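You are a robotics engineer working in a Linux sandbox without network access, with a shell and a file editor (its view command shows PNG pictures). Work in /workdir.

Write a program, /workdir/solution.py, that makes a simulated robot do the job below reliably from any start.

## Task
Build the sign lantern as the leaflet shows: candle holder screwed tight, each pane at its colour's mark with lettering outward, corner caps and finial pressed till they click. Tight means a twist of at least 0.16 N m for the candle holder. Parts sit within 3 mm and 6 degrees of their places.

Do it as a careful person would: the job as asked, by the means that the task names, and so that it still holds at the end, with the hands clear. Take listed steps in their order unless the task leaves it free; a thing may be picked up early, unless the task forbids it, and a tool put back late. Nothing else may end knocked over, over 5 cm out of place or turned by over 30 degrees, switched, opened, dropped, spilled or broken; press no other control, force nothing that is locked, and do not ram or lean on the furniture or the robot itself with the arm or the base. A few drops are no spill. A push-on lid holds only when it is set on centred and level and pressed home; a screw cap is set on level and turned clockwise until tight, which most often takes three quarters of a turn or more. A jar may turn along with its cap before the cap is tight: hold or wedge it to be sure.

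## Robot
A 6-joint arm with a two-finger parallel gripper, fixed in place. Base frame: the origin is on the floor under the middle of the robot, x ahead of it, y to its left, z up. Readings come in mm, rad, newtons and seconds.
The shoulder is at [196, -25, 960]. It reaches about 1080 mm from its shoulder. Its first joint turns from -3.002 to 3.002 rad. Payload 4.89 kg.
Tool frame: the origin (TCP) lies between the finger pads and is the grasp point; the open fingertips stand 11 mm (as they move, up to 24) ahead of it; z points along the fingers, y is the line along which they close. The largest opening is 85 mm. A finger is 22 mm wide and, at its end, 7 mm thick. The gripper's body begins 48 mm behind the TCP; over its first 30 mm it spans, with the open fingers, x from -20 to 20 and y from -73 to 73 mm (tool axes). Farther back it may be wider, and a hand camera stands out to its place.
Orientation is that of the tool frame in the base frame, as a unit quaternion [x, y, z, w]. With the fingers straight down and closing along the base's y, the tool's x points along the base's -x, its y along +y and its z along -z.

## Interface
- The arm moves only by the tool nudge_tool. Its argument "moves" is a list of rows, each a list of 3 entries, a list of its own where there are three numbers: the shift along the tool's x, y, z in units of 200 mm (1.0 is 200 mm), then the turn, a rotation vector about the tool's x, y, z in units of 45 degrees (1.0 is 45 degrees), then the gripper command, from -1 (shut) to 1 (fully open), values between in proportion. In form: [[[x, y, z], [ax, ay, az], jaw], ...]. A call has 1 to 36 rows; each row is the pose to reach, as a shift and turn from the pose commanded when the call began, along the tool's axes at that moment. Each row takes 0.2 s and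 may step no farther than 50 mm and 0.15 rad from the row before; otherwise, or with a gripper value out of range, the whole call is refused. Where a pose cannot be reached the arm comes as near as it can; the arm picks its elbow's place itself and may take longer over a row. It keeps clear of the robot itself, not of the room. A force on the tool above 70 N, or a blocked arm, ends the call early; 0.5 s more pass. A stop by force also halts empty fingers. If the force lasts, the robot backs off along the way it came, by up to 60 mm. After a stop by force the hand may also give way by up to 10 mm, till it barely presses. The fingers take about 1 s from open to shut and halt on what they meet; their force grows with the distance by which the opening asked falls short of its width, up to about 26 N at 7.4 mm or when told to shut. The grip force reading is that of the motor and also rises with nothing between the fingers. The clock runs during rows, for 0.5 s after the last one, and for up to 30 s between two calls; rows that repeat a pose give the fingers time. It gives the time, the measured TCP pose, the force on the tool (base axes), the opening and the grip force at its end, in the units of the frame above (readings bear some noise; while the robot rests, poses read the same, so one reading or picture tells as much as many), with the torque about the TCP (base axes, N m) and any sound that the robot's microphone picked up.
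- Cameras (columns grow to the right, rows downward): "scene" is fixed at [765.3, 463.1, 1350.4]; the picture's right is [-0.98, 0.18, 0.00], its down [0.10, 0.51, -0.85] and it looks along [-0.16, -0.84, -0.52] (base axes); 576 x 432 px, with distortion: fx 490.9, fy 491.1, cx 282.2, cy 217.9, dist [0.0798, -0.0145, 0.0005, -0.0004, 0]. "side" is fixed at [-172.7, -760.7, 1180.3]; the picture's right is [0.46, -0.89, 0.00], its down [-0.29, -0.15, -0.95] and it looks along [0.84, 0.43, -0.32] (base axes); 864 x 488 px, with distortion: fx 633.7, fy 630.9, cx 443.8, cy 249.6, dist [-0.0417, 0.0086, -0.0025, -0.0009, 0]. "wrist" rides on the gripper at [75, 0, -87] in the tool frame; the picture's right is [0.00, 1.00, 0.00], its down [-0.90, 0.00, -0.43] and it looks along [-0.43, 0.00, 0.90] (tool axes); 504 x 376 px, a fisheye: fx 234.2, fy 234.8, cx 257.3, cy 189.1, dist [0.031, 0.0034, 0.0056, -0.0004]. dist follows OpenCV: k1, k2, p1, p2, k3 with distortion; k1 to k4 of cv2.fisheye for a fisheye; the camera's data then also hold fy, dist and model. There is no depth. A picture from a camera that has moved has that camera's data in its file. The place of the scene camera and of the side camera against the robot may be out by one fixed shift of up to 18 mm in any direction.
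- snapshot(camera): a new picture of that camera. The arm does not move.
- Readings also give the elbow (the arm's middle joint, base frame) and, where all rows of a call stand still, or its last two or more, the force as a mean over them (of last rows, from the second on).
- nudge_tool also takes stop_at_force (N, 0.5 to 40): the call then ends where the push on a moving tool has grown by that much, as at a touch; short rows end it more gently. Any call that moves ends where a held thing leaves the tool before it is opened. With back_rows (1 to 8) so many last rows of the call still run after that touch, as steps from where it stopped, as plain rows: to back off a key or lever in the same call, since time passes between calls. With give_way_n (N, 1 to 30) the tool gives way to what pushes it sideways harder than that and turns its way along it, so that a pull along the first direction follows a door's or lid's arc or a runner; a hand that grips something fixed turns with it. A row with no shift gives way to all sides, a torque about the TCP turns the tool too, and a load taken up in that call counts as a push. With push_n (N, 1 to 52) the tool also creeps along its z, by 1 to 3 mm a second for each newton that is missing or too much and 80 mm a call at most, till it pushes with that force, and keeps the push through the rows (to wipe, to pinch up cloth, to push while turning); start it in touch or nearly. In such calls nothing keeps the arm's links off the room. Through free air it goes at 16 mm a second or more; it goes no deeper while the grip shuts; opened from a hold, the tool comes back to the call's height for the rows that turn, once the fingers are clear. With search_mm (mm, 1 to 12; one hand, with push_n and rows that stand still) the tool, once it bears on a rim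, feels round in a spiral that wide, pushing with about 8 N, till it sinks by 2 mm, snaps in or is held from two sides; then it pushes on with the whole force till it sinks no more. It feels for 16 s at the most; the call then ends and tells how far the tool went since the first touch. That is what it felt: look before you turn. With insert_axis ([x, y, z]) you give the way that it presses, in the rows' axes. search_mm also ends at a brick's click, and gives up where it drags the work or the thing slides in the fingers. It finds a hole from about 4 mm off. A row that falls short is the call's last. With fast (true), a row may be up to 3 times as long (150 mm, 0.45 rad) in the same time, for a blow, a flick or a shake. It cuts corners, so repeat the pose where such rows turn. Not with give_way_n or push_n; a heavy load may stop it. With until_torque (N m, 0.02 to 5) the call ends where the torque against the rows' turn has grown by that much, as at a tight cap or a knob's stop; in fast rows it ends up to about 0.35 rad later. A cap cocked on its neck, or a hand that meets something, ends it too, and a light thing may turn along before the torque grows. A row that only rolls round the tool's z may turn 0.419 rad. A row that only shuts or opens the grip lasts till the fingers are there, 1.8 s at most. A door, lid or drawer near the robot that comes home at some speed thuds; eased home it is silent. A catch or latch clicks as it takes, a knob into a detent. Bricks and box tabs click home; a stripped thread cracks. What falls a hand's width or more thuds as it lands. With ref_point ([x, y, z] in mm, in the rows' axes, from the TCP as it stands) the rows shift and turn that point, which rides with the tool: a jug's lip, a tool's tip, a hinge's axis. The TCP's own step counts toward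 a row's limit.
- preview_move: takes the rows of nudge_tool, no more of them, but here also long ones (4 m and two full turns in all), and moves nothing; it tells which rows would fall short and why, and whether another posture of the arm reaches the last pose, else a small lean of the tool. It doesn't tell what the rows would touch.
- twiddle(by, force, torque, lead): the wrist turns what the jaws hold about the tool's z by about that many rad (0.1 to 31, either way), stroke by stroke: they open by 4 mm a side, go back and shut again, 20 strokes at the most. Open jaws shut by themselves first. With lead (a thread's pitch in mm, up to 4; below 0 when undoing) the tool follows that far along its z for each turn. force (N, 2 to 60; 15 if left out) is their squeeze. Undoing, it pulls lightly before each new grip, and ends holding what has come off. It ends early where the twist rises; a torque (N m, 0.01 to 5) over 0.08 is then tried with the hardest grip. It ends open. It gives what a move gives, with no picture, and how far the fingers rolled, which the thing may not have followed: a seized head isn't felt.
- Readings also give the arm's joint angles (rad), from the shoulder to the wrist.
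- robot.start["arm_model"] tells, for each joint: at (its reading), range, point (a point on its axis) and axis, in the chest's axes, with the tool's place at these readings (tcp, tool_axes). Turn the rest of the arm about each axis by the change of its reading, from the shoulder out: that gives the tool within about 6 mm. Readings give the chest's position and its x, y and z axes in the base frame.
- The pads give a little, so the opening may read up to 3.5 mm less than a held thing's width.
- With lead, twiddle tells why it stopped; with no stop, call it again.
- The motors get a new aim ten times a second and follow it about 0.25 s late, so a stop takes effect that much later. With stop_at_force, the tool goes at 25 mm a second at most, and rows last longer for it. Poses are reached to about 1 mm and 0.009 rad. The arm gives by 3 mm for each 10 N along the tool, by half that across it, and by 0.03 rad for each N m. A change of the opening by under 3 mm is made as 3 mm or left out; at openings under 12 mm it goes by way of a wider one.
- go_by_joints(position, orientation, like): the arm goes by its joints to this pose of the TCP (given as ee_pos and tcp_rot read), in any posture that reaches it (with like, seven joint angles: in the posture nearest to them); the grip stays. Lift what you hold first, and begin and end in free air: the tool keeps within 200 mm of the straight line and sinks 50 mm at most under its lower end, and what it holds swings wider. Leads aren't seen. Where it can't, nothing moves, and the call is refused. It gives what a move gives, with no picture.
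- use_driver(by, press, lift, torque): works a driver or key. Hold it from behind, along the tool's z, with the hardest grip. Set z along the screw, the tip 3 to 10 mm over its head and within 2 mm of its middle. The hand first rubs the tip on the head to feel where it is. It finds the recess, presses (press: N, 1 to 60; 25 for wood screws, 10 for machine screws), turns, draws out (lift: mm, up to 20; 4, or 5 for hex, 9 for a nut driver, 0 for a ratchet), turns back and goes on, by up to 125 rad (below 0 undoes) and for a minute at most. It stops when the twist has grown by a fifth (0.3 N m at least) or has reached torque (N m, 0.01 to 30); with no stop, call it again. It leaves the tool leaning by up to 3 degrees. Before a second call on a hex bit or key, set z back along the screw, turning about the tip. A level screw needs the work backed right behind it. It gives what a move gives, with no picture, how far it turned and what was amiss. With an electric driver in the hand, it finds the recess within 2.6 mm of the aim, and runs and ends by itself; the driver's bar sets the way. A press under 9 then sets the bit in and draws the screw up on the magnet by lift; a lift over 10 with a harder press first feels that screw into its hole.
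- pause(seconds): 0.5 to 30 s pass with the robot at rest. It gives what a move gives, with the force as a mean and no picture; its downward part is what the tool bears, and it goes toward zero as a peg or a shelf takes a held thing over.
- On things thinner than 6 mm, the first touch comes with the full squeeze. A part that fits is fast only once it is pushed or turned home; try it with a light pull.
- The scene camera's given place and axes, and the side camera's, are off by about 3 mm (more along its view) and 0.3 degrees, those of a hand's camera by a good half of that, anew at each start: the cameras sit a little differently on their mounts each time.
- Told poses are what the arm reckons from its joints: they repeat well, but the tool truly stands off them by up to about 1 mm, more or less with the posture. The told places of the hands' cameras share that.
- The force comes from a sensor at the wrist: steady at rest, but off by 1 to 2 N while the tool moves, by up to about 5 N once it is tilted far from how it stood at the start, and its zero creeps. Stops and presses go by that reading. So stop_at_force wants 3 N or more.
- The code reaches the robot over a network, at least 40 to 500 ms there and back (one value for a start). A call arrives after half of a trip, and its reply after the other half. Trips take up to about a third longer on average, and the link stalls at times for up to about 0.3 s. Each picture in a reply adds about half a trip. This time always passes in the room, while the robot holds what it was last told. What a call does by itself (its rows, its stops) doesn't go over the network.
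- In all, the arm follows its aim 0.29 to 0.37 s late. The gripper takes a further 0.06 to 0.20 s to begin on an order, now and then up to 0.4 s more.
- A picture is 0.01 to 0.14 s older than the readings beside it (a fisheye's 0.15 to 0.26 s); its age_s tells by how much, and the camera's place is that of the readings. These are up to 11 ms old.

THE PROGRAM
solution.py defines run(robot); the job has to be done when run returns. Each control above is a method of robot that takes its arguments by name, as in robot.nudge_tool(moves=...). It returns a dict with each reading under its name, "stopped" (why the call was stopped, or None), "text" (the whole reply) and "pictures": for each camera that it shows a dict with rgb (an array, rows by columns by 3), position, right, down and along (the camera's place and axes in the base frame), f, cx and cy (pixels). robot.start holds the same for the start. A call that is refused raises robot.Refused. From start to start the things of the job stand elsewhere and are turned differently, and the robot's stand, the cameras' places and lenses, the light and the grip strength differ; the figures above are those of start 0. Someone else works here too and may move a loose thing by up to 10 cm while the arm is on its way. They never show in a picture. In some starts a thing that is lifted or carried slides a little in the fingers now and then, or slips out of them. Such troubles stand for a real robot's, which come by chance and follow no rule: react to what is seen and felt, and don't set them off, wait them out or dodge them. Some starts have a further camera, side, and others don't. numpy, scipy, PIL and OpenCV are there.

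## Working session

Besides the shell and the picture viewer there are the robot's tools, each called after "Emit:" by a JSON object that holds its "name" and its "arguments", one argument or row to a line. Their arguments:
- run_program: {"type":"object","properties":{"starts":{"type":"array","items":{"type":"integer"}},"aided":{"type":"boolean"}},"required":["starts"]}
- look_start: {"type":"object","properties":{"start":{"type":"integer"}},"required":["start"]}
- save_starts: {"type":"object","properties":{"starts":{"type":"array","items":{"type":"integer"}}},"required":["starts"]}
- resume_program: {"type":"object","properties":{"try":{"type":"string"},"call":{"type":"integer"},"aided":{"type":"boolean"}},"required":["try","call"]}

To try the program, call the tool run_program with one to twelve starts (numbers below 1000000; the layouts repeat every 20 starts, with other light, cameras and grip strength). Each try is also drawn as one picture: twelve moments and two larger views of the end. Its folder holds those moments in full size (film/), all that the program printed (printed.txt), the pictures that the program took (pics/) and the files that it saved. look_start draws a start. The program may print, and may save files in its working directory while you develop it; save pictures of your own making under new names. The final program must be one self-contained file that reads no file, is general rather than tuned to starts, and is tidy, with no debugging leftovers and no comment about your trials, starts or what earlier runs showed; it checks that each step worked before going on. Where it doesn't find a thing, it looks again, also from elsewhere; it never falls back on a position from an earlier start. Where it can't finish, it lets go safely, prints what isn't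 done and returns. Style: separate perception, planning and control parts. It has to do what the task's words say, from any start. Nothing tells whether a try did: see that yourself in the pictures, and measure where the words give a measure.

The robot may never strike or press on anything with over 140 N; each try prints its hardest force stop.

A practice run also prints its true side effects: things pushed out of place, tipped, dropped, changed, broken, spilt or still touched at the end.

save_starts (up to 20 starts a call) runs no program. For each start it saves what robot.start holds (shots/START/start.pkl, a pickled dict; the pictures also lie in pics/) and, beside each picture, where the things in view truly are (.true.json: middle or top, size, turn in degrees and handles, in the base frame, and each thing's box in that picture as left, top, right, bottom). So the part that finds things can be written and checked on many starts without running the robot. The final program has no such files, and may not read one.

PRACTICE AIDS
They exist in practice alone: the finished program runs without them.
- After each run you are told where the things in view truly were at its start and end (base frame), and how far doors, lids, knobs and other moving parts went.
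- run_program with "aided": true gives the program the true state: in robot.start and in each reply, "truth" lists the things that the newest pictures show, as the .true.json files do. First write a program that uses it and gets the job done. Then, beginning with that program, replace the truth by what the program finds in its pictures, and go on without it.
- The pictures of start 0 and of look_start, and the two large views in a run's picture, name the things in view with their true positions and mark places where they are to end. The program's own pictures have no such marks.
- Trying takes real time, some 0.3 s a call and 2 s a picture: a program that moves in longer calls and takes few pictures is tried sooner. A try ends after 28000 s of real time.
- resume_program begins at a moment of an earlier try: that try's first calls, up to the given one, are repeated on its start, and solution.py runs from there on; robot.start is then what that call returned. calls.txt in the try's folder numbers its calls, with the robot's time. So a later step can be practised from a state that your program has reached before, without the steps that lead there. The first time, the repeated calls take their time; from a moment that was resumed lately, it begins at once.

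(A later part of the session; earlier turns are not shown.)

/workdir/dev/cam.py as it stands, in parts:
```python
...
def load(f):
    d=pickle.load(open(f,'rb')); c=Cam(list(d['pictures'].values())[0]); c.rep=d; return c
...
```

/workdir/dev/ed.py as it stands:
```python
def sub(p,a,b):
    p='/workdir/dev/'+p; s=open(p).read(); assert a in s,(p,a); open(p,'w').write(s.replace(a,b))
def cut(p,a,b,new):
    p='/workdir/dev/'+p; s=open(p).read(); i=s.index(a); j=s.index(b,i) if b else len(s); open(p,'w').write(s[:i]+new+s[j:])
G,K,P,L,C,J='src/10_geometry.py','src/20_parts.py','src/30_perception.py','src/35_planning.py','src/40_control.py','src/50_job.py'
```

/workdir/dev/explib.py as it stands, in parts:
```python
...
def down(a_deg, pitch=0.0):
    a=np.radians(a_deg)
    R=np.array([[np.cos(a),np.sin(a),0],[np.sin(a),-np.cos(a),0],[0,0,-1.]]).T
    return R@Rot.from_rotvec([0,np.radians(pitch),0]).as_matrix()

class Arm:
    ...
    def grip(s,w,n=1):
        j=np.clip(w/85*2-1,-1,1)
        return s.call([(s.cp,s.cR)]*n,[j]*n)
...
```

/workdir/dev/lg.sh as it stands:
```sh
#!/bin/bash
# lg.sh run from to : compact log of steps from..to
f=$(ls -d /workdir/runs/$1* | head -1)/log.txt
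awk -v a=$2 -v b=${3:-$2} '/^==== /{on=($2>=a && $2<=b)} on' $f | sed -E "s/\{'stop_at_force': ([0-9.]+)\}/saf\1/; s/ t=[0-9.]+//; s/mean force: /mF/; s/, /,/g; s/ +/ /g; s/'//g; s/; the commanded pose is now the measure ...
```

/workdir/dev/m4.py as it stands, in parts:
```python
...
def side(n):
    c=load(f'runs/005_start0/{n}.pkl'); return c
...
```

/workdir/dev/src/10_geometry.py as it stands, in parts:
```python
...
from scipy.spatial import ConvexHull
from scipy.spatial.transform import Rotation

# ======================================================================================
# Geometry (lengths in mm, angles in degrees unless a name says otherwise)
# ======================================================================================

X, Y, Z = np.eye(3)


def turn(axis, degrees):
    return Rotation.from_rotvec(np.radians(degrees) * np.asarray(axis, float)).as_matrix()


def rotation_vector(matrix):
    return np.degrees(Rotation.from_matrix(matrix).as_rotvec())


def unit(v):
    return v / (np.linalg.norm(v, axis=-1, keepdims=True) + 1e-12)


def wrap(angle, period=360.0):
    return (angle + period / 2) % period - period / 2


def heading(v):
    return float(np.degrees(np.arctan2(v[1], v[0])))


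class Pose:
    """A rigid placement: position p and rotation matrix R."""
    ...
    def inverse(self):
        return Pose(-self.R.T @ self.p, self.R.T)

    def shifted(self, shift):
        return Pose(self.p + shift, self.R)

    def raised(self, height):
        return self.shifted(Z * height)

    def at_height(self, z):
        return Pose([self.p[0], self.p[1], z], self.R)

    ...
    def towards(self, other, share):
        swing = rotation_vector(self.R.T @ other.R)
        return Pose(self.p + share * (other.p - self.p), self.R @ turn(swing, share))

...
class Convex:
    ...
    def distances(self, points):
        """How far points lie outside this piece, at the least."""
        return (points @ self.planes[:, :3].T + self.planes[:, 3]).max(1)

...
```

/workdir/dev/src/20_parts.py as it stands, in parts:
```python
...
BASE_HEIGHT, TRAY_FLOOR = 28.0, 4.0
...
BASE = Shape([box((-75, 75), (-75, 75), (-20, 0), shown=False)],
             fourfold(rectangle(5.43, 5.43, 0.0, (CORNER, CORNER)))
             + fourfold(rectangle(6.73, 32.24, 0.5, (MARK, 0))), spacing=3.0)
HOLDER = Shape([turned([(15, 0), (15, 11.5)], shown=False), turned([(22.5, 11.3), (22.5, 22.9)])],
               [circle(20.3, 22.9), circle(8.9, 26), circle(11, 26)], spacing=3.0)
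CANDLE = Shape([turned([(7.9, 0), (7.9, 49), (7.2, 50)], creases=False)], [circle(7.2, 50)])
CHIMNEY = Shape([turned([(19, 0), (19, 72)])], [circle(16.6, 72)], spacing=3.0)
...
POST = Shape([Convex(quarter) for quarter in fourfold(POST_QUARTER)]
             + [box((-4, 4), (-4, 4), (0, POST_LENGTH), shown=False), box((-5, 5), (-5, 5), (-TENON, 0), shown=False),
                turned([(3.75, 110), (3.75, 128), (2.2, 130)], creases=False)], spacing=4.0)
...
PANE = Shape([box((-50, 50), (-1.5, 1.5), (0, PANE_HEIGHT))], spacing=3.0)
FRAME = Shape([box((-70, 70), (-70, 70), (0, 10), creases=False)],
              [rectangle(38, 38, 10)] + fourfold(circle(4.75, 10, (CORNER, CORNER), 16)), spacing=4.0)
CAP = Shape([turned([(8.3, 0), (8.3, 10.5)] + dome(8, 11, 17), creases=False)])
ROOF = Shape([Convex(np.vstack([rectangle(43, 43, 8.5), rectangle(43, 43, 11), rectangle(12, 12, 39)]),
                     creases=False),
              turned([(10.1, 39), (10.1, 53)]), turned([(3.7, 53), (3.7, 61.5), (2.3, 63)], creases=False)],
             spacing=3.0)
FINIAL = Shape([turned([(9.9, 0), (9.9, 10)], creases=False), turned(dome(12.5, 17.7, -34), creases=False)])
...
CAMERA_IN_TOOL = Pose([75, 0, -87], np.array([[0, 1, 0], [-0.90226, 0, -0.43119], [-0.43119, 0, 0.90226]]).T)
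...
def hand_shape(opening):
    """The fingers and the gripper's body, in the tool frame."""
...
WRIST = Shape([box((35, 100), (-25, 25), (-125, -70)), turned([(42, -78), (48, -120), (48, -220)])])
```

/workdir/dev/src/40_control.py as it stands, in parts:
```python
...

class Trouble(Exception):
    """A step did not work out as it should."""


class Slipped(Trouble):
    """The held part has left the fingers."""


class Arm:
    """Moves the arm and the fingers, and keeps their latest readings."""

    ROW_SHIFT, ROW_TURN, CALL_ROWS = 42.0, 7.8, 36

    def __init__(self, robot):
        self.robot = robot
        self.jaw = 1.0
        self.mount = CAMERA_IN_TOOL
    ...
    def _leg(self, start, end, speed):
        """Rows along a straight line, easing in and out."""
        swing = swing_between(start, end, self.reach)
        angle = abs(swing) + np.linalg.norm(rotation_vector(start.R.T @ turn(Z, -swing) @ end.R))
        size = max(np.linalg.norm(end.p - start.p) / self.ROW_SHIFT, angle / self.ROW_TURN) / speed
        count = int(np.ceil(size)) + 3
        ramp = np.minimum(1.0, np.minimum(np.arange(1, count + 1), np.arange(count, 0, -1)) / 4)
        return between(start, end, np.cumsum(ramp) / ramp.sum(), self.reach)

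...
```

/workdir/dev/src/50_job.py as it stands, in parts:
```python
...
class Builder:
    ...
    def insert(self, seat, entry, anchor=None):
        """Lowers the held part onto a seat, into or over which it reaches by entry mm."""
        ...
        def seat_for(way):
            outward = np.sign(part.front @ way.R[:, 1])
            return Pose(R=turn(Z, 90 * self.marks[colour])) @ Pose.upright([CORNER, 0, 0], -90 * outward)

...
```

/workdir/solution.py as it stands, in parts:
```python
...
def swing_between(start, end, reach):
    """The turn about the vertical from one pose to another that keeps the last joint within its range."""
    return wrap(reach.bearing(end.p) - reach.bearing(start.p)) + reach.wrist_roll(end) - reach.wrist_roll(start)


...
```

```bash
cd /workdir && cat > dev/t2.py <<'E'
import json,glob,numpy as np,collections
D=collections.defaultdict(list);S=collections.defaultdict(set)
for s in range(20):
    seen={}
    for f in glob.glob(f'shots/{s}/pics/*.true.json'):
        t=json.load(open(f)); t=t['things'] if isinstance(t,dict) and 'things' in t else t
        for x in t:
            p=x.get('middle') or x.get('top'); seen[(x['name'],tuple(np.round(p)))]=x
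    for (n,p),x in seen.items():
        D[n].append(np.hypot(p[0]-60,p[1])); S[n].add(tuple(x.get('size',())))
for n in D: print(n,len(D[n]),np.round([min(D[n]),np.median(D[n]),max(D[n])]),list(S[n])[:3])
print(np.round(sorted(D['lantern post'])))
E
python dev/t2.py; W=230 dev/lg.sh 015_start23 13 13 | tail -14;  W=230 dev/lg.sh 015_start23 17 18 | grep -v LOOK | tail -32
```

```text
 fit FRAME [ 606.7 -312.4 867.9] yaw 139.2 tilt 0.0 sup 0.89/215 d=[0.15,-0.23,0.0] r=[0. 0. 0.5]
 fit POST_PIN [ 684.6 -307.4 757.9] yaw 139.2 tilt 0.0 sup 0.69/26 d=[0.26,-0.61,0.0] r=[0. 0. 0.]
#315 insert.move n=5 p=[683.8,-306.8,921.0] r=154.3/-0.0,-0.1 F=[-0.4,-0.5,-0.8] T=[0.08,-0.06,-0.02] w=16.9/39.7 
#316 LOOK 97 put_on.insert.measure [ 684. -307. 921.]
 fit CAP [ 684.1 -307.1 894.6] yaw 154.2 tilt 0.1 sup 0.94/34 d=[0.0,-0.0,0.42] r=[0. 0. 0.]
 fit FRAME [ 606.5 -312.4 867.9] yaw 139.0 tilt 0.0 sup 0.83/196 d=[-0.27,0.03,0.0] r=[ 0. 0. -0.1]
 fit POST_PIN [ 684.1 -308.1 757.9] yaw 139.0 tilt 0.0 sup 0.80/5 d=[-0.18,-0.47,0.0] r=[0. 0. 0.]
#317 insert.feel n=22 saf4.0 p=[684.5,-307.1,906.0] r=154.3/-0.0,-0.1 F=[-0.8,-0.7,-0.3] T=[0.1,-0.09,0.0] w=16.9/38.5 stopped in row 19: force
#318 put_on.press n=3 {push_n: 14,insert_axis: [0.0,0.0,1.0]} p=[684.6,-307.6,904.7] r=154.3/0.3,-0.3 F=[0.0,-0.3,13.6] T=[0.03,0.01,-0.01] w=16.9/38.7 mF[-0.42,-0.22,11.54] | heard: snap
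#319 let_go.work_fingers n=3 p=[684.5,-307.5,904.7] r=154.3/0.3,-0.3 F=[-0.1,-0.5,-0.4] T=[0.07,0.0,-0.01] w=30.7/0.2 mF[-0.07,-0.5,-0.29]
#320 let_go.move n=6 p=[683.7,-306.9,952.8] r=154.3/-0.0,-0.1 F=[0.2,-0.4,-0.7] T=[0.06,0.05,-0.03] w=30.7/0.0 
#321 LOOK 98 fit_cap.put_on.let_go [ 683.7 -306.9 953. ]
 fit CAP [ 684. -307.3 878.2] yaw 154.0 tilt 0.0 sup 0.82/36 d=[-0.31,0.25,-0.38] r=[0. 0. 0.]
 step took 49s
#385 settle.move n=5 p=[606.3,-312.8,947.9] r=139.0/0.1,0.1 F=[0.5,-0.2,-2.3] T=[0.04,0.07,-0.03] w=20.0/39.2 
#386 insert.feel n=18 saf4.0 p=[606.7,-313.0,935.7] r=139.0/0.1,0.1 F=[0.0,-0.3,-0.5] T=[0.07,0.01,-0.03] w=20.0/38.7 stopped in row 16: force
#387 let_go.work_fingers n=3 p=[606.7,-313.0,935.7] r=139.0/0.1,0.1 F=[0.0,-0.4,-0.4] T=[0.09,-0.01,-0.03] w=33.5/0.1 mF[-0.07,-0.51,-0.52]
#388 let_go.move n=6 p=[606.2,-312.6,990.7] r=139.0/0.1,0.1 F=[0.3,-0.7,-1.0] T=[0.13,0.05,-0.02] w=33.5/0.1 
 fit ROOF [ 606.8 -312.3 870.4] yaw 139.2 tilt 0.0 sup 0.94/194 d=[0.34,-0.21,-1.09] r=[0. 0. 0.4]
 step took 57s
==== 18 finial
#390 travel.move n=16 p=[404.6,-339.9,835.3] r=135.1/0.0,-0.3 F=[0.6,-0.7,-0.3] T=[0.1,0.1,0.01] w=42.9/0.0 
 fit FINIAL [ 403.4 -338.7 733.9] yaw 135.0 tilt 0.0 sup 0.84/69 d=[-1.38,1.17,0.0] r=[ 0. 0. -0.]
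#392 take.move n=9 p=[403.7,-339.1,810.6] r=135.1/0.0,-0.3 F=[-0.1,-0.3,-0.3] T=[0.04,-0.01,-0.01] w=42.9/0.0 
#393 take.feel n=10 saf8.0 p=[403.0,-338.7,760.7] r=135.1/0.0,-0.3 F=[0.2,-0.6,-0.6] T=[0.09,0.04,-0.01] w=42.9/0.1 
 fit FINIAL [ 403. -338.8 733.9] yaw 135.0 tilt 0.0 sup 0.73/83 d=[-0.42,-0.08,0.0] r=[ 0. 0. -0.]
 fit FINIAL [ 403.1 -338.8 733.9] yaw 135.0 tilt 0.0 sup 0.75/152 d=[-0.32,-0.07,0.0] r=[ 0. 0. -0.]
#395 take.work_fingers n=3 p=[402.9,-338.7,760.9] r=135.1/0.0,-0.3 F=[0.4,-0.4,-0.4] T=[0.06,0.07,0.0] w=24.7/38.7 mF[0.39,-0.55,-0.49]
#397 travel.move n=21 p=[606.5,-311.1,988.8] r=153.8/0.3,-0.2 F=[-0.1,-1.1,-1.3] T=[0.16,-0.01,-0.03] w=24.7/38.9 
 fit FINIAL [ 606.3 -311.3 962.4] yaw 153.7 tilt 0.2 sup 0.64/69 d=[-0.0,0.0,0.49] r=[-0. -0. 0.]
 fit FRAME [ 606.8 -312.1 867.9] yaw 138.9 tilt 0.0 sup 0.97/107 d=[0.38,-0.03,0.0] r=[0. 0. 0.1]
 fit ROOF [ 606.4 -312.3 871.5] yaw 139.0 tilt 0.0 sup 0.93/181 d=[-0.41,-0.17,0.0] r=[0. 0. 0.1]
#399 insert.move n=5 p=[606.5,-311.3,965.5] r=154.3/0.3,-0.3 F=[0.3,-0.9,-0.9] T=[0.13,0.06,0.0] w=24.7/38.9 
 fit FINIAL [ 606.4 -311.4 940. ] yaw 154.2 tilt 0.2 sup 0.73/69 d=[-0.0,0.0,1.2] r=[-0. 0. -0.]
 fit FRAME [ 606.8 -312.2 867.9] yaw 138.8 tilt 0.0 sup 0.97/99 d=[0.02,-0.02,0.0] r=[ 0. 0. -0.1]
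 fit ROOF [ 606.5 -312.4 871.5] yaw 139.1 tilt 0.0 sup 0.92/137 d=[0.1,-0.03,0.0] r=[0. 0. 0.2]
#401 settle.move n=5 p=[606.5,-312.9,965.5] r=154.3/0.3,-0.3 F=[-0.1,-0.3,-0.8] T=[0.06,0.0,-0.02] w=24.7/39.1 
#402 settle.move n=5 p=[606.5,-312.9,965.6] r=154.3/0.3,-0.3 F=[-0.2,-0.4,-1.0] T=[0.06,-0.02,-0.01] w=24.7/38.6 
#403 settle.move n=5 p=[606.5,-311.6,965.4] r=154.3/0.3,-0.3 F=[0.1,-0.3,-1.2] T=[0.06,0.03,-0.01] w=24.7/38.6 
#404 settle.move n=5 p=[606.5,-311.6,965.4] r=154.3/0.3,-0.3 F=[0.3,-0.8,-0.9] T=[0.14,0.07,-0.01] w=24.7/38.4 
#405 insert.feel n=21 saf4.0 p=[605.8,-312.5,952.2] r=154.3/0.3,-0.3 F=[-0.3,-1.2,-0.5] T=[0.17,-0.04,-0.01] w=24.7/38.9 stopped in row 18: force
#406 put_on.press n=3 {push_n: 14,insert_axis: [0.0,0.0,1.0]} p=[605.9,-312.3,950.9] r=154.3/0.5,-0.4 F=[-2.2,1.3,14.1] T=[0.1,-0.05,-0.01] w=24.7/39.7 mF[-1.71,0.68,11.92] | heard: snap
#407 let_go.work_fingers n=3 p=[605.8,-312.2,951.0] r=154.3/0.5,-0.4 F=[-0.4,-0.7,-0.8] T=[0.12,-0.03,-0.01] w=39.3/0.0 mF[-0.41,-0.68,-0.53]
#408 let_go.move n=6 p=[605.7,-312.2,999.3] r=154.3/0.1,-0.1 F=[-0.4,-0.5,-0.7] T=[0.07,-0.05,-0.03] w=39.3/0.0 
 fit FINIAL [ 606.5 -312.3 923.8] yaw 154.1 tilt 0.0 sup 0.90/53 d=[-0.04,0.02,-0.25] r=[0. 0. 0.]
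 step took 40sAttributeError: 'NoneType' object has no attribute 'rint'

The above exception was the direct cause of the following exception:

Traceback (most recent call last):
  File "/workdir/dev/t2.py", line 8, in <module>
    p=x.get('middle') or x.get('top'); seen[(x['name'],tuple(np.round(p)))]=x
                                                             ~~~~~~~~^^^
TypeError: loop of ufunc does not support argument 0 of type NoneType which has no callable rint method
```

```bash
cd /workdir && head -c 700 shots/3/pics/*scene*.true.json; cat dev/tab.py
```

```text
{"time_s": 0.0, "things": [{"name": "sign lantern base", "centre": [607.0, -313.0, 751.0], "size": [156.0, 156.0, 41.0], "yaw": -132.0, "tilt": 0, "foot_top_z": [730.0, 771.0], "box": [236, 224, 339, 285]}, {"name": "sign candle", "centre": [451.0, -387.0, 759.0], "size": [16.0, 16.0, 50.0], "yaw": -135.0, "tilt": 0, "foot_top_z": [734.0, 784.0], "box": [337, 201, 346, 227]}, {"name": "glass chimney", "centre": [555.0, -491.0, 770.0], "size": [38.0, 38.0, 72.0], "yaw": -135.0, "tilt": 0, "foot_top_z": [734.0, 806.0], "box": [266, 182, 284, 219]}, {"name": "lantern post", "centre": [919.0, -130.0, 807.0], "size": [18.0, 18.0, 145.0], "yaw": -135.0, "tilt": 0, "foot_top_z": [735.0, 880.0], "boimport json,pickle,numpy as np
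for i in range(20):
    th={}
    for c in ['scene','side','wrist']:
        for t in json.load(open(f'shots/{i}/pics/000_{c}.true.json'))['things']:
            th[(t['name'],tuple(t['centre']))]=t
    b=[t for t in th.values() if t['name']=='sign lantern base'][0]
    print('---',i,'base',b['centre'],b['yaw'],b['size'],b['foot_top_z'])
    f=[t for t in th.values() if t['name']=='lantern post'][0]
    c=[t for t in th.values() if t['name']=='candle holder'][0]
    out=[]
    for t in th.values():
        if t is b: continue
        ref=f if t['name'] in('lantern post','corner cap','lantern top frame') else c
        a=np.radians(ref['yaw']); R=np.array([[np.cos(a),np.sin(a)],[-np.sin(a),np.cos(a)]])
        d=R@(np.array(t['centre'][:2])-ref['centre'][:2])
        out.append(f"{t['name'].replace('lantern ','')[:8]}:({d[0]:.0f},{d[1]:.0f})y{t['yaw']-ref['yaw']:.0f}t{t['tilt']}")
    print(' post0',f['centre'],f['yaw'],'holder',c['centre'],c['yaw']); print('   ',' '.join(out))
print({ (t['name'],tuple(t['size'])) for t in th.values()})
```

```bash
cd /workdir && cat > dev/t2.py <<'E'
import json,glob,numpy as np,collections
D=collections.defaultdict(list);S=collections.defaultdict(set)
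for s in range(20):
    seen={}
    for f in glob.glob(f'shots/{s}/pics/*.true.json'):
        for x in json.load(open(f))['things']: seen[(x['name'],tuple(x['centre']))]=x
    for (n,p),x in seen.items():
        D[n].append(np.hypot(p[0]-60,p[1])); S[n].add(tuple(x.get('size',())))
    b=[x for x in seen.values() if 'base' in x['name']][0]
    print(s,b['centre'][:2],b['yaw'],'posts',sorted(round(np.hypot(p[0]-60,p[1])) for (n,p) in seen if 'post' in n), [x['yaw'] for (n,p),x in seen.items() if 'post' in n][:1])
for n in D: print(n,len(D[n]),np.round([min(D[n]),np.median(D[n]),max(D[n])]),list(S[n])[:3])
E
python dev/t2.py
```

```text
0 [658.0, -365.0] -130.0 posts [861, 890, 921, 956] [-138.0]
1 [542.0, -452.0] -138.0 posts [764, 783, 807, 835] [-137.0]
2 [666.0, -293.0] -49.0 posts [785, 821, 860, 902] [-141.0]
3 [607.0, -313.0] -132.0 posts [773, 802, 833, 869] [-135.0]
4 [459.0, -368.0] 125.0 posts [667, 687, 712, 742] [-136.0]
5 [569.0, -271.0] -132.0 posts [742, 768, 798, 832] [-131.0]
6 [591.0, -232.0] -135.0 posts [733, 772, 814, 858] [-142.0]
7 [513.0, -357.0] -144.0 posts [736, 757, 784, 814] [-135.0]
8 [601.0, -427.0] -142.0 posts [784, 804, 829, 857] [-135.0]
9 [648.0, -272.0] -149.0 posts [847, 877, 910, 947] [-135.0]
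10 [720.0, -347.0] -57.0 posts [888, 918, 951, 987] [-136.0]
11 [556.0, -326.0] 57.0 posts [751, 777, 806, 840] [-136.0]
12 [602.0, -369.0] -148.0 posts [753, 778, 808, 840] [-135.0]
13 [569.0, -494.0] -138.0 posts [861, 878, 900, 924] [-138.0]
14 [565.0, -402.0] -147.0 posts [802, 819, 841, 867] [-131.0]
15 [577.0, -361.0] -139.0 posts [778, 810, 845, 882] [-143.0]
16 [571.0, -326.0] 139.0 posts [707, 734, 765, 800] [-135.0]
17 [527.0, -296.0] -130.0 posts [703, 732, 766, 804] [-138.0]
18 [624.0, -330.0] -143.0 posts [768, 799, 833, 871] [-138.0]
19 [559.0, -415.0] -134.0 posts [782, 803, 830, 859] [-138.0]
sign lantern base 20 [543. 647. 746.] [(156.0, 156.0, 41.0)]
sign candle 20 [487. 563. 723.] [(16.0, 16.0, 50.0)]
glass chimney 20 [630. 710. 867.] [(38.0, 38.0, 72.0)]
lantern post 80 [667. 809. 987.] [(18.0, 18.0, 145.0)]
green lantern pane 20 [591. 671. 840.] [(100.0, 3.0, 108.0)]
orange lantern pane 20 [675. 753. 920.] [(100.0, 3.0, 108.0)]
blue lantern pane 20 [550. 631. 800.] [(100.0, 3.0, 108.0)]
yellow lantern pane 20 [633. 712. 879.] [(100.0, 3.0, 108.0)]
lantern top frame 20 [579. 699. 831.] [(140.0, 140.0, 10.0)]
lantern roof 20 [467. 554. 724.] [(86.0, 86.0, 63.0)]
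candle holder 20 [552. 630. 788.] [(45.0, 45.0, 26.0)]
corner cap 40 [465. 602. 748.] [(17.0, 17.0, 19.0)]
```

```bash
cd /workdir && python - <<'E'
import pickle,numpy as np
np.set_printoptions(suppress=True,precision=1)
s=pickle.load(open('shots/13/start.pkl','rb')); m=s['arm_model']
for k in m: print(k,np.round(np.array(m[k],float),2).tolist())
print(s['chest position'], [k for k in s])
E
cat dev/dv.py; cat dev/sv.py
```

```text
at [-0.94, 0.05, 0.0, 1.7, 1.75, 1.57, -0.94]
range [[-2.97, 2.97], [-1.66, 1.95], [0.0, 0.0], [0.03, 2.86], [-1.15, 4.76], [-2.97, 2.97], [-3.05, 3.05]]
point [[60.0, 0.0, 0.0], [171.4, 81.4, 0.0], [171.4, 81.4, 0.0], [79.2, -14.4, 424.4], [306.8, -325.9, 354.6], [409.3, -251.0, 354.6], [468.3, -331.6, 254.6]]
axis [[0.0, 0.0, 1.0], [0.81, 0.59, 0.0], [0.0, 0.0, 0.0], [0.81, 0.59, 0.0], [-0.81, -0.59, 0.0], [-0.59, 0.81, 0.0], [-0.0, 0.0, -1.0]]
slides [0.0, 0.0, 0.0, 0.0, 0.0, 0.0, 0.0]
tcp [468.2, -331.5, 112.5]
tool_axes [[-1.0, 0.0, 0.0], [0.0, 1.0, 0.0], [-0.0, 0.0, -1.0]]
[-0.2, -0.0, 959.8] ['stopped', 'text', 'clock', 'ee_pos', 'tcp_rot', 'contact_force', 'ft_torque', 'grip_width', 'grip_force', 'joint angles', 'elbow', 'chest position', 'chest axes', 'pictures', 'arm_model']
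"""dev helpers: load the sources, make Views from pickles, draw overlays"""
import glob,pickle,os
import numpy as np
np.set_printoptions(suppress=True,precision=2,linewidth=180)
for f in sorted(glob.glob('/workdir/dev/src/*.py')): exec(compile(open(f).read(),f,'exec'))
def oldview(f,mount=CAMERA_IN_TOOL,D=np.array([1.0,.28,.1])):
    d=pickle.load(open(f,'rb')); pic=d['pictures']['wrist']
    return View(pic,(told_camera_pose(pic)@CAMERA_IN_TOOL.inverse()).shifted(-D),mount,d['grip_width'])
def overlay(view,items,size=380,label='',pad=8,others=()):
    trs=[EdgeTrace(view,s,p,others) for s,p in items]
    px=np.vstack([t.pixels for t in trs])
    if not len(px): px=np.array([[150,100],[350,300.]])
    lo,hi=px.min(0)-pad,px.max(0)+pad; c=(lo+hi)/2; s=size/max(hi-lo)
    M=np.array([[s,0,size/2-c[0]*s],[0,s,size/2-c[1]*s]])
    im=cv2.warpAffine(view.image[...,::-1],M,(size,size),flags=cv2.INTER_CUBIC)
    im=(255*(np.clip(im,0,255)/255)**.75).astype(np.uint8)
    for p in px: cv2.circle(im,tuple(int(round(v*4)) for v in (M@[*p,1])),4,(255,0,255),-1,cv2.LINE_AA,2)
    cv2.putText(im,label,(3,14),0,.45,(0,0,0),3); cv2.putText(im,label,(3,14),0,.45,(255,255,255),1); return im
def sheet(ims,cols,out='tmp/a.png'):
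    ims=list(ims)
    while len(ims)%cols: ims.append(ims[0]*0)
    cv2.imwrite(out,np.vstack([np.hstack(ims[r:r+cols]) for r in range(0,len(ims),cols)]))
def ps(p): return f'{p.p} yaw {p.yaw:.2f} tilt {p.tilt:.2f}'
import sys; sys.path.insert(0,'dev')
from dv import *
import json,time
def load_survey(n,run='008'):
    d=pickle.load(open(f'runs/{run}_start{n}/survey.pkl','rb'))
    mount=Pose(*d['mount'])
    def mk(e):
        v=View(dict(rgb=e['img'],f=1,cx=0,cy=0),Pose(*e['tool']),mount,e['opening']); v.lens.__dict__.update(e['lens']); return v
    out={k:[mk(e) for e in d[k]] for k in d if k in('over','cal','over2','tray0','tray1','tray2')}
    out['base']=Pose(*d['base']); out['trays']=d['trays']
    out['truth']=json.load(open(f'shots/{n%20}/pics/000_scene.true.json'))
    return out
STARTS=[21,42,63,90,112,133]
if __name__=='__main__':
    s=load_survey(21); print(json.dumps(s['truth'])[:3000])
    sheet([v.image[...,::-1].astype(np.uint8) for v in s['tray0']+s['tray1']+s['over']+s['over2']+s['cal'][-1:]],3)
```

```bash
cd /workdir && cp -r dev/src dev/src_015 && cat > dev/src/35_planning.py <<'E'


# ======================================================================================
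# Planning
# ======================================================================================

BARRED = 100.0      # the cost of a pose that the arm cannot take
LIFT = 50.0         # how far a part is raised before it is carried off


def tool_rotation(facing, lean=0.0):
    """Fingers down, the camera's side towards the heading facing; lean swings the tips away from that side."""
    return turn(Z, facing) @ turn(X, 180) @ turn(Y, -lean)


def facing_of(tool):
    return heading(tool.R[:, 1]) + 90.0


def viewpoint(target, distance, facing, lean=0.0):
    """The tool's pose from which the hand camera sees a place from that far."""
    R = tool_rotation(facing, lean)
    return Pose(target - R @ (CAMERA_IN_TOOL.p + distance * (turn(Y, -8) @ Z)), R)


def variants(pose, period):
    return [pose @ Pose(R=turn(Z, yaw)) for yaw in range(0, 360, period)]


def hand_points(opening):
    return np.vstack([hand_shape(round(opening)).skin, WRIST.skin])


def clearance(points, obstacles, enough=25.0):
    """How far points keep from (shape, pose) pairs."""
    least = enough
    for shape, pose in obstacles:
        local = pose.inverse() @ points
        for piece in shape.pieces:
            near = local[np.linalg.norm(local - piece.centre, axis=1) < piece.radius + least]
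            if len(near):
                least = min(least, piece.distances(near).min())
    return least


class Reach:
    """What the arm's length and its last joint allow."""

    ARM, WRIST_OFFSET, SIDE_OFFSET, HAND = 817.0, 100.0, 134.0, 242.0

    def __init__(self, shoulder):
        self.shoulder = np.array(shoulder, float)
        self.axis = self.shoulder * [1, 1, 0]

    def _wrist(self, tool):
        """The place of the wrist, and the normal of the plane in which the arm bends."""
        wrist = tool.p - self.HAND * tool.R[:, 2]
        out = max(np.linalg.norm((wrist - self.axis)[:2]), 200.0)
        return wrist, turn(Z, self.bearing(wrist) - np.degrees(np.arcsin(self.SIDE_OFFSET / out)))[:, 1]

    def spare(self, tool):
        """By how much the arm could stretch farther."""
        wrist, normal = self._wrist(tool)
        forearm_end = wrist - self.SIDE_OFFSET * normal - self.WRIST_OFFSET * unit(np.cross(tool.R[:, 2], normal))
        return self.ARM - np.linalg.norm(forearm_end - self.shoulder)

    def wrist_roll(self, tool):
        """How far the tool is turned from the middle of the last joint's range."""
        across = tool.R.T @ self._wrist(tool)[1]
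        return float(np.degrees(np.arctan2(-across[0], across[1])))

    def allows(self, tool):
        return abs(self.wrist_roll(tool)) < 166 and self.spare(tool.raised(LIFT)) > 8

    def drawn_in(self, tool, spare=8.0):
        """The pose, drawn towards the robot as far as it takes to reach it."""
        while self.spare(tool) < spare:
            tool = tool.shifted(-2 * unit((tool.p - self.axis) * [1, 1, 0]))
        return tool

    def bearing(self, p):
        """The heading from the arm's first joint to a place."""
        return heading(p - self.axis)

    def easy_facing(self, p):
        return self.bearing(p) + 180.0

    def swing(self, start, end):
        """The turn about the vertical from one pose to another that keeps the last joint within its range."""
        return wrap(self.bearing(end.p) - self.bearing(start.p)) + self.wrist_roll(end) - self.wrist_roll(start)

    def between(self, start, end, shares):
        swing = self.swing(start, end)
        unswung = Pose(end.p, turn(Z, -swing) @ end.R)
        poses = [start.towards(unswung, share) for share in shares]
        return [Pose(pose.p, turn(Z, swing * share) @ pose.R) for share, pose in zip(shares, poses)]


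class Grip:
    """How a kind of part is taken: the TCP in the part's frame, and the width there.

    The tool stands upright if it can; the leans serve for parts that are too far away for that.
    """

    def __init__(self, height, width, aside=0.0, leans=(0, 10, 18, 26)):
        self.point, self.width, self.leans = np.array([0.0, aside, height]), width, leans
        self.opening = width + 18

    def tool(self, part_pose, lean):
        return part_pose @ Pose(self.point + 11 * np.sin(np.radians(abs(lean))) * Z, tool_rotation(0.0, lean))


GRIPS = {HOLDER: Grip(27, 44.6, leans=(0,)), CANDLE: Grip(42, 16), CHIMNEY: Grip(50, 38),
         POST: Grip(88, 18, leans=(0, 8, 14, 20, 26, 32, 40, 48)),
         PANE: Grip(93, 3, leans=(0, 10, -10, 18, -18, 26, -26, 34, -34)),
         FRAME: Grip(19, 32, aside=54), CAP: Grip(26.5, 16.8), ROOF: Grip(64.7, 20), FINIAL: Grip(27, 24.8)}


class Part:
    """A part of the kit, and where it was last seen."""

    def __init__(self, kind, pose):
        self.kind, self.shape, self.pose = kind, kind.shape, pose
        self.grip, self.lean = GRIPS[kind.shape], 0
        self.period = kind.symmetry or 15       # the turn from one way of fitting it to the next
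        self.seat = None                        # its pose on the base, once it is fitted

    @property
    def upright(self):
        """Its pose once the fingers have set it straight."""
        pads = Z * (self.grip.point[2] - 12)
        return Pose.upright(self.pose @ pads - pads, self.pose.yaw)

    @property
    def grasp(self):
        return self.grip.tool(self.upright, self.lean)

    def ways(self):
        """Its pose, counted in all the ways that it can be taken."""
        return variants(self.pose, 180 if self.shape is FRAME else self.period)

    def hold_in(self, tool):
        """Its pose in the frame of a tool whose fingers have closed on it and so lined it up."""
        meant, seen = self.grip.tool(Pose(), self.lean).inverse(), tool.inverse() @ self.upright
        R = turn(rotation_vector(seen.R @ meant.R.T) * [0, 1, self.shape is ROOF], 1.0) @ meant.R
        return Pose((seen @ self.grip.point) * [1, 0, 1] - R @ self.grip.point, R)


class Kit:
    """What is known of the kit: where the base and the parts stand, and what the fingers hold."""

    def __init__(self):
        self.base, self.marks, self.trays, self.parts = None, None, [], []
        self.held, self.hold = None, None       # the part in the fingers, and its pose in the tool frame

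    @property
    def floor(self):
        """The height of the trays' floors."""
        return self.base.p[2] - BASE_HEIGHT + TRAY_FLOOR

    def named(self, name):
        return [part for part in self.parts if part.kind.name == name]

    def loose(self, name):
        return [part for part in self.named(name) if not part.seat]

    def fitted(self, name):
        return [part for part in self.named(name) if part.seat]

    def pose_of(self, part):
        """Where a part stands; None is the base."""
        if part is None:
            return self.base
        return self.base @ part.seat if part.seat else part.pose

    def things(self, but=None, opaque=False):
        """(shape, pose) of the parts that stand about."""
        return [(part.shape, self.pose_of(part)) for part in self.parts
                if part not in (but, self.held) and not (opaque and part.shape is CHIMNEY)]

    def obstacles(self, but=None):
        return self.things(but) + [(BASE, self.base)]


class Planner:
    """Chooses grasps, seats and ways."""

    def __init__(self, kit, reach):
        self.kit, self.reach = kit, reach

    def cost(self, part, pose):
        """How awkward it is to have the hand on a part in a pose: close to things, or with the wrist turned far."""
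        tool = part.grip.tool(pose, part.lean)
        if not self.reach.allows(tool):
            return BARRED
        roll = wrap(facing_of(tool) - self.reach.easy_facing(tool.p))
        room = clearance(tool @ hand_points(part.grip.opening), self.kit.obstacles(but=part), enough=15.0)
        return (roll / 45) ** 2 + (15 - room) + 20 * (room < 2)

    def choose_grasp(self, part, seat_for=None):
        """Sets the way and the lean for taking a part; seat_for tells the seat, where that hangs on the way."""
        ways = part.ways()
        for part.lean in part.grip.leans:
            costs = [self.cost(part, way) + (self.cost(part, self.kit.base @ seat_for(way)) if seat_for else 0)
                     for way in ways]
            if min(costs) < BARRED:
                part.pose = ways[np.argmin(costs)]
                return
        raise Trouble(f"the {part.kind.name} is out of reach")

    def choose_seat(self, part, seat, anchor):
        origin = self.kit.pose_of(anchor)
        return min(variants(seat, part.period), key=lambda way: self.cost(part, origin @ way))

    def route(self, start, goal, opening):
        """The stops of a way that passes above all things, with room for a held part to slide down."""
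        kit, points = self.kit, hand_points(opening)
        if kit.held:
            points = np.vstack([points] + [kit.hold @ (kit.held.shape.skin - slide * Z) for slide in (0, 28)])
        angle = np.linalg.norm(rotation_vector(start.R.T @ goal.R))
        count = int(np.linalg.norm(goal.p - start.p) / 30 + angle / 15) + 2
        z, obstacles = max(start.p[2], goal.p[2]), kit.obstacles()
        for pose in self.reach.between(start, goal, np.linspace(0, 1, count + 1)[1:-1]):
            while clearance(pose.at_height(z) @ points, obstacles) < 10:
                z += 8
        return self.reach.drawn_in(start.at_height(z)), self.reach.drawn_in(goal.at_height(z)), goal
E
python - <<'E'
import sys; sys.path.insert(0,'/workdir/dev')
from ed import *
sub(C,'''class Trouble(Exception):
    """A step did not work out as it should."""


class Slipped(Trouble):
    """The held part has left the fingers."""


class Arm:''','class Arm:')
sub(G,'''from scipy.spatial.transform import Rotation

''','''from scipy.spatial.transform import Rotation


class Trouble(Exception):
    """A step did not work out as it should."""


''')
sub(C,'swing_between(start, end, self.reach)','self.reach.swing(start, end)')
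sub(C,'between(start, end, np.cumsum(ramp) / ramp.sum(), self.reach)','self.reach.between(start, end, np.cumsum(ramp) / ramp.sum())')
E
W=260 dev/lg.sh 015_start25 6 6 | tail -14; grep -h "stopped in" runs/015_start22/log.txt | tail -3 | cut -c1-400;  grep -c . runs/015_start22/calls.txt; sed -n 36,42p runs/015_start22/calls.txt | cut -c1-300
```

```text
#166 LOOK 47 put_on.insert.measure [ 564.6 -194.2 872.5]
 fit POST [ 565.1 -194.3 777.7] yaw 138.7 tilt 0.1 sup 0.79/84 d=[0.0,-0.0,-0.0] r=[-0. 0. 0.]
 fit BASE [ 569.4 -270.9 757.8] yaw -41.5 tilt 0.0 sup 0.84/178 d=[-0.1,0.42,0.0] r=[ 0. 0. -0.]
#167 settle.move n=5 p=[563.8,-193.5,872.6] r=138.8/23.6,-20.6 F=[0.9,-0.8,-0.2] T=[0.09,0.15,-0.03] w=18.0/38.0 
#168 settle.move n=5 p=[565.1,-192.7,872.3] r=138.8/23.6,-20.6 F=[0.0,-1.0,-0.4] T=[0.11,0.03,0.04] w=18.0/37.3 
#169 settle.move n=5 p=[564.3,-192.6,872.3] r=138.8/23.6,-20.6 F=[0.3,-0.6,0.1] T=[0.09,0.1,0.01] w=18.0/37.6 
#170 insert.feel n=26 saf4.0 p=[564.2,-192.3,867.5] r=138.8/23.6,-20.6 F=[0.8,-1.0,1.0] T=[0.13,0.15,0.0] w=18.0/37.8 stopped in row 8: force
#171 LOOK 48 fit_post.put_on.insert [ 564.1 -192.4 867.4]
#172 insert.press n=6 {push_n: 12,insert_axis: [0.53,-0.0,0.85],search_mm: 3} p=[565.6,-194.0,852.6] r=138.9/23.8,-20.8 F=[1.7,-0.7,0.7] T=[0.05,0.22,-0.05] w=18.0/37.5 mF[0.3,-0.7,7.13] | the tool went since the first touch: [1.6,-1.6,-15.0] | stopped in row 
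#173 let_go.work_fingers n=3 p=[565.6,-193.9,852.6] r=138.9/23.8,-20.8 F=[1.2,-0.6,0.4] T=[0.07,0.2,-0.03] w=32.0/0.2 mF[1.16,-0.55,0.67]
#174 let_go.move n=6 p=[543.2,-174.9,898.7] r=138.9/23.9,-20.8 F=[1.4,-0.9,-0.1] T=[0.11,0.2,-0.05] w=32.0/0.1 
#175 LOOK 49 fit_post.put_on.let_go [ 543.4 -174.8 898.6]
 fit POST [ 564.7 -193.2 758.2] yaw 139.1 tilt 0.0 sup 0.87/118 d=[0.01,0.09,0.44] r=[0. 0. 0.6]
 step took 67s
#392 insert.feel n=22 {'stop_at_force': 4.0} t=814.0 p=[588.9, -286.5, 905.4] r=146.8/-0.1,0.1 F=[0.0, -0.2, 0.5] T=[0.03, 0.04, 0.0] w=16.6/39.3 stopped in row 20: force
#412 insert.feel n=18 {'stop_at_force': 4.0} t=849.5 p=[664.7, -291.0, 935.1] r=131.5/0.2,0.1 F=[0.6, 0.1, -0.3] T=[0.0, 0.05, 0.01] w=20.0/39.7 stopped in row 17: force
#429 insert.feel n=21 {'stop_at_force': 4.0} t=879.6 p=[665.3, -290.4, 951.5] r=161.7/-0.4,-0.1 F=[0.2, 0.8, 0.6] T=[-0.11, 0.02, 0.02] w=24.8/39.7 stopped in row 16: force
434
36 81.6 s nudge_tool
37 81.7 s snapshot
38 84.5 s nudge_tool
39 84.5 s snapshot
40 102.3 s nudge_tool
41 103.2 s nudge_tool
42 104.2 s nudge_tool
```

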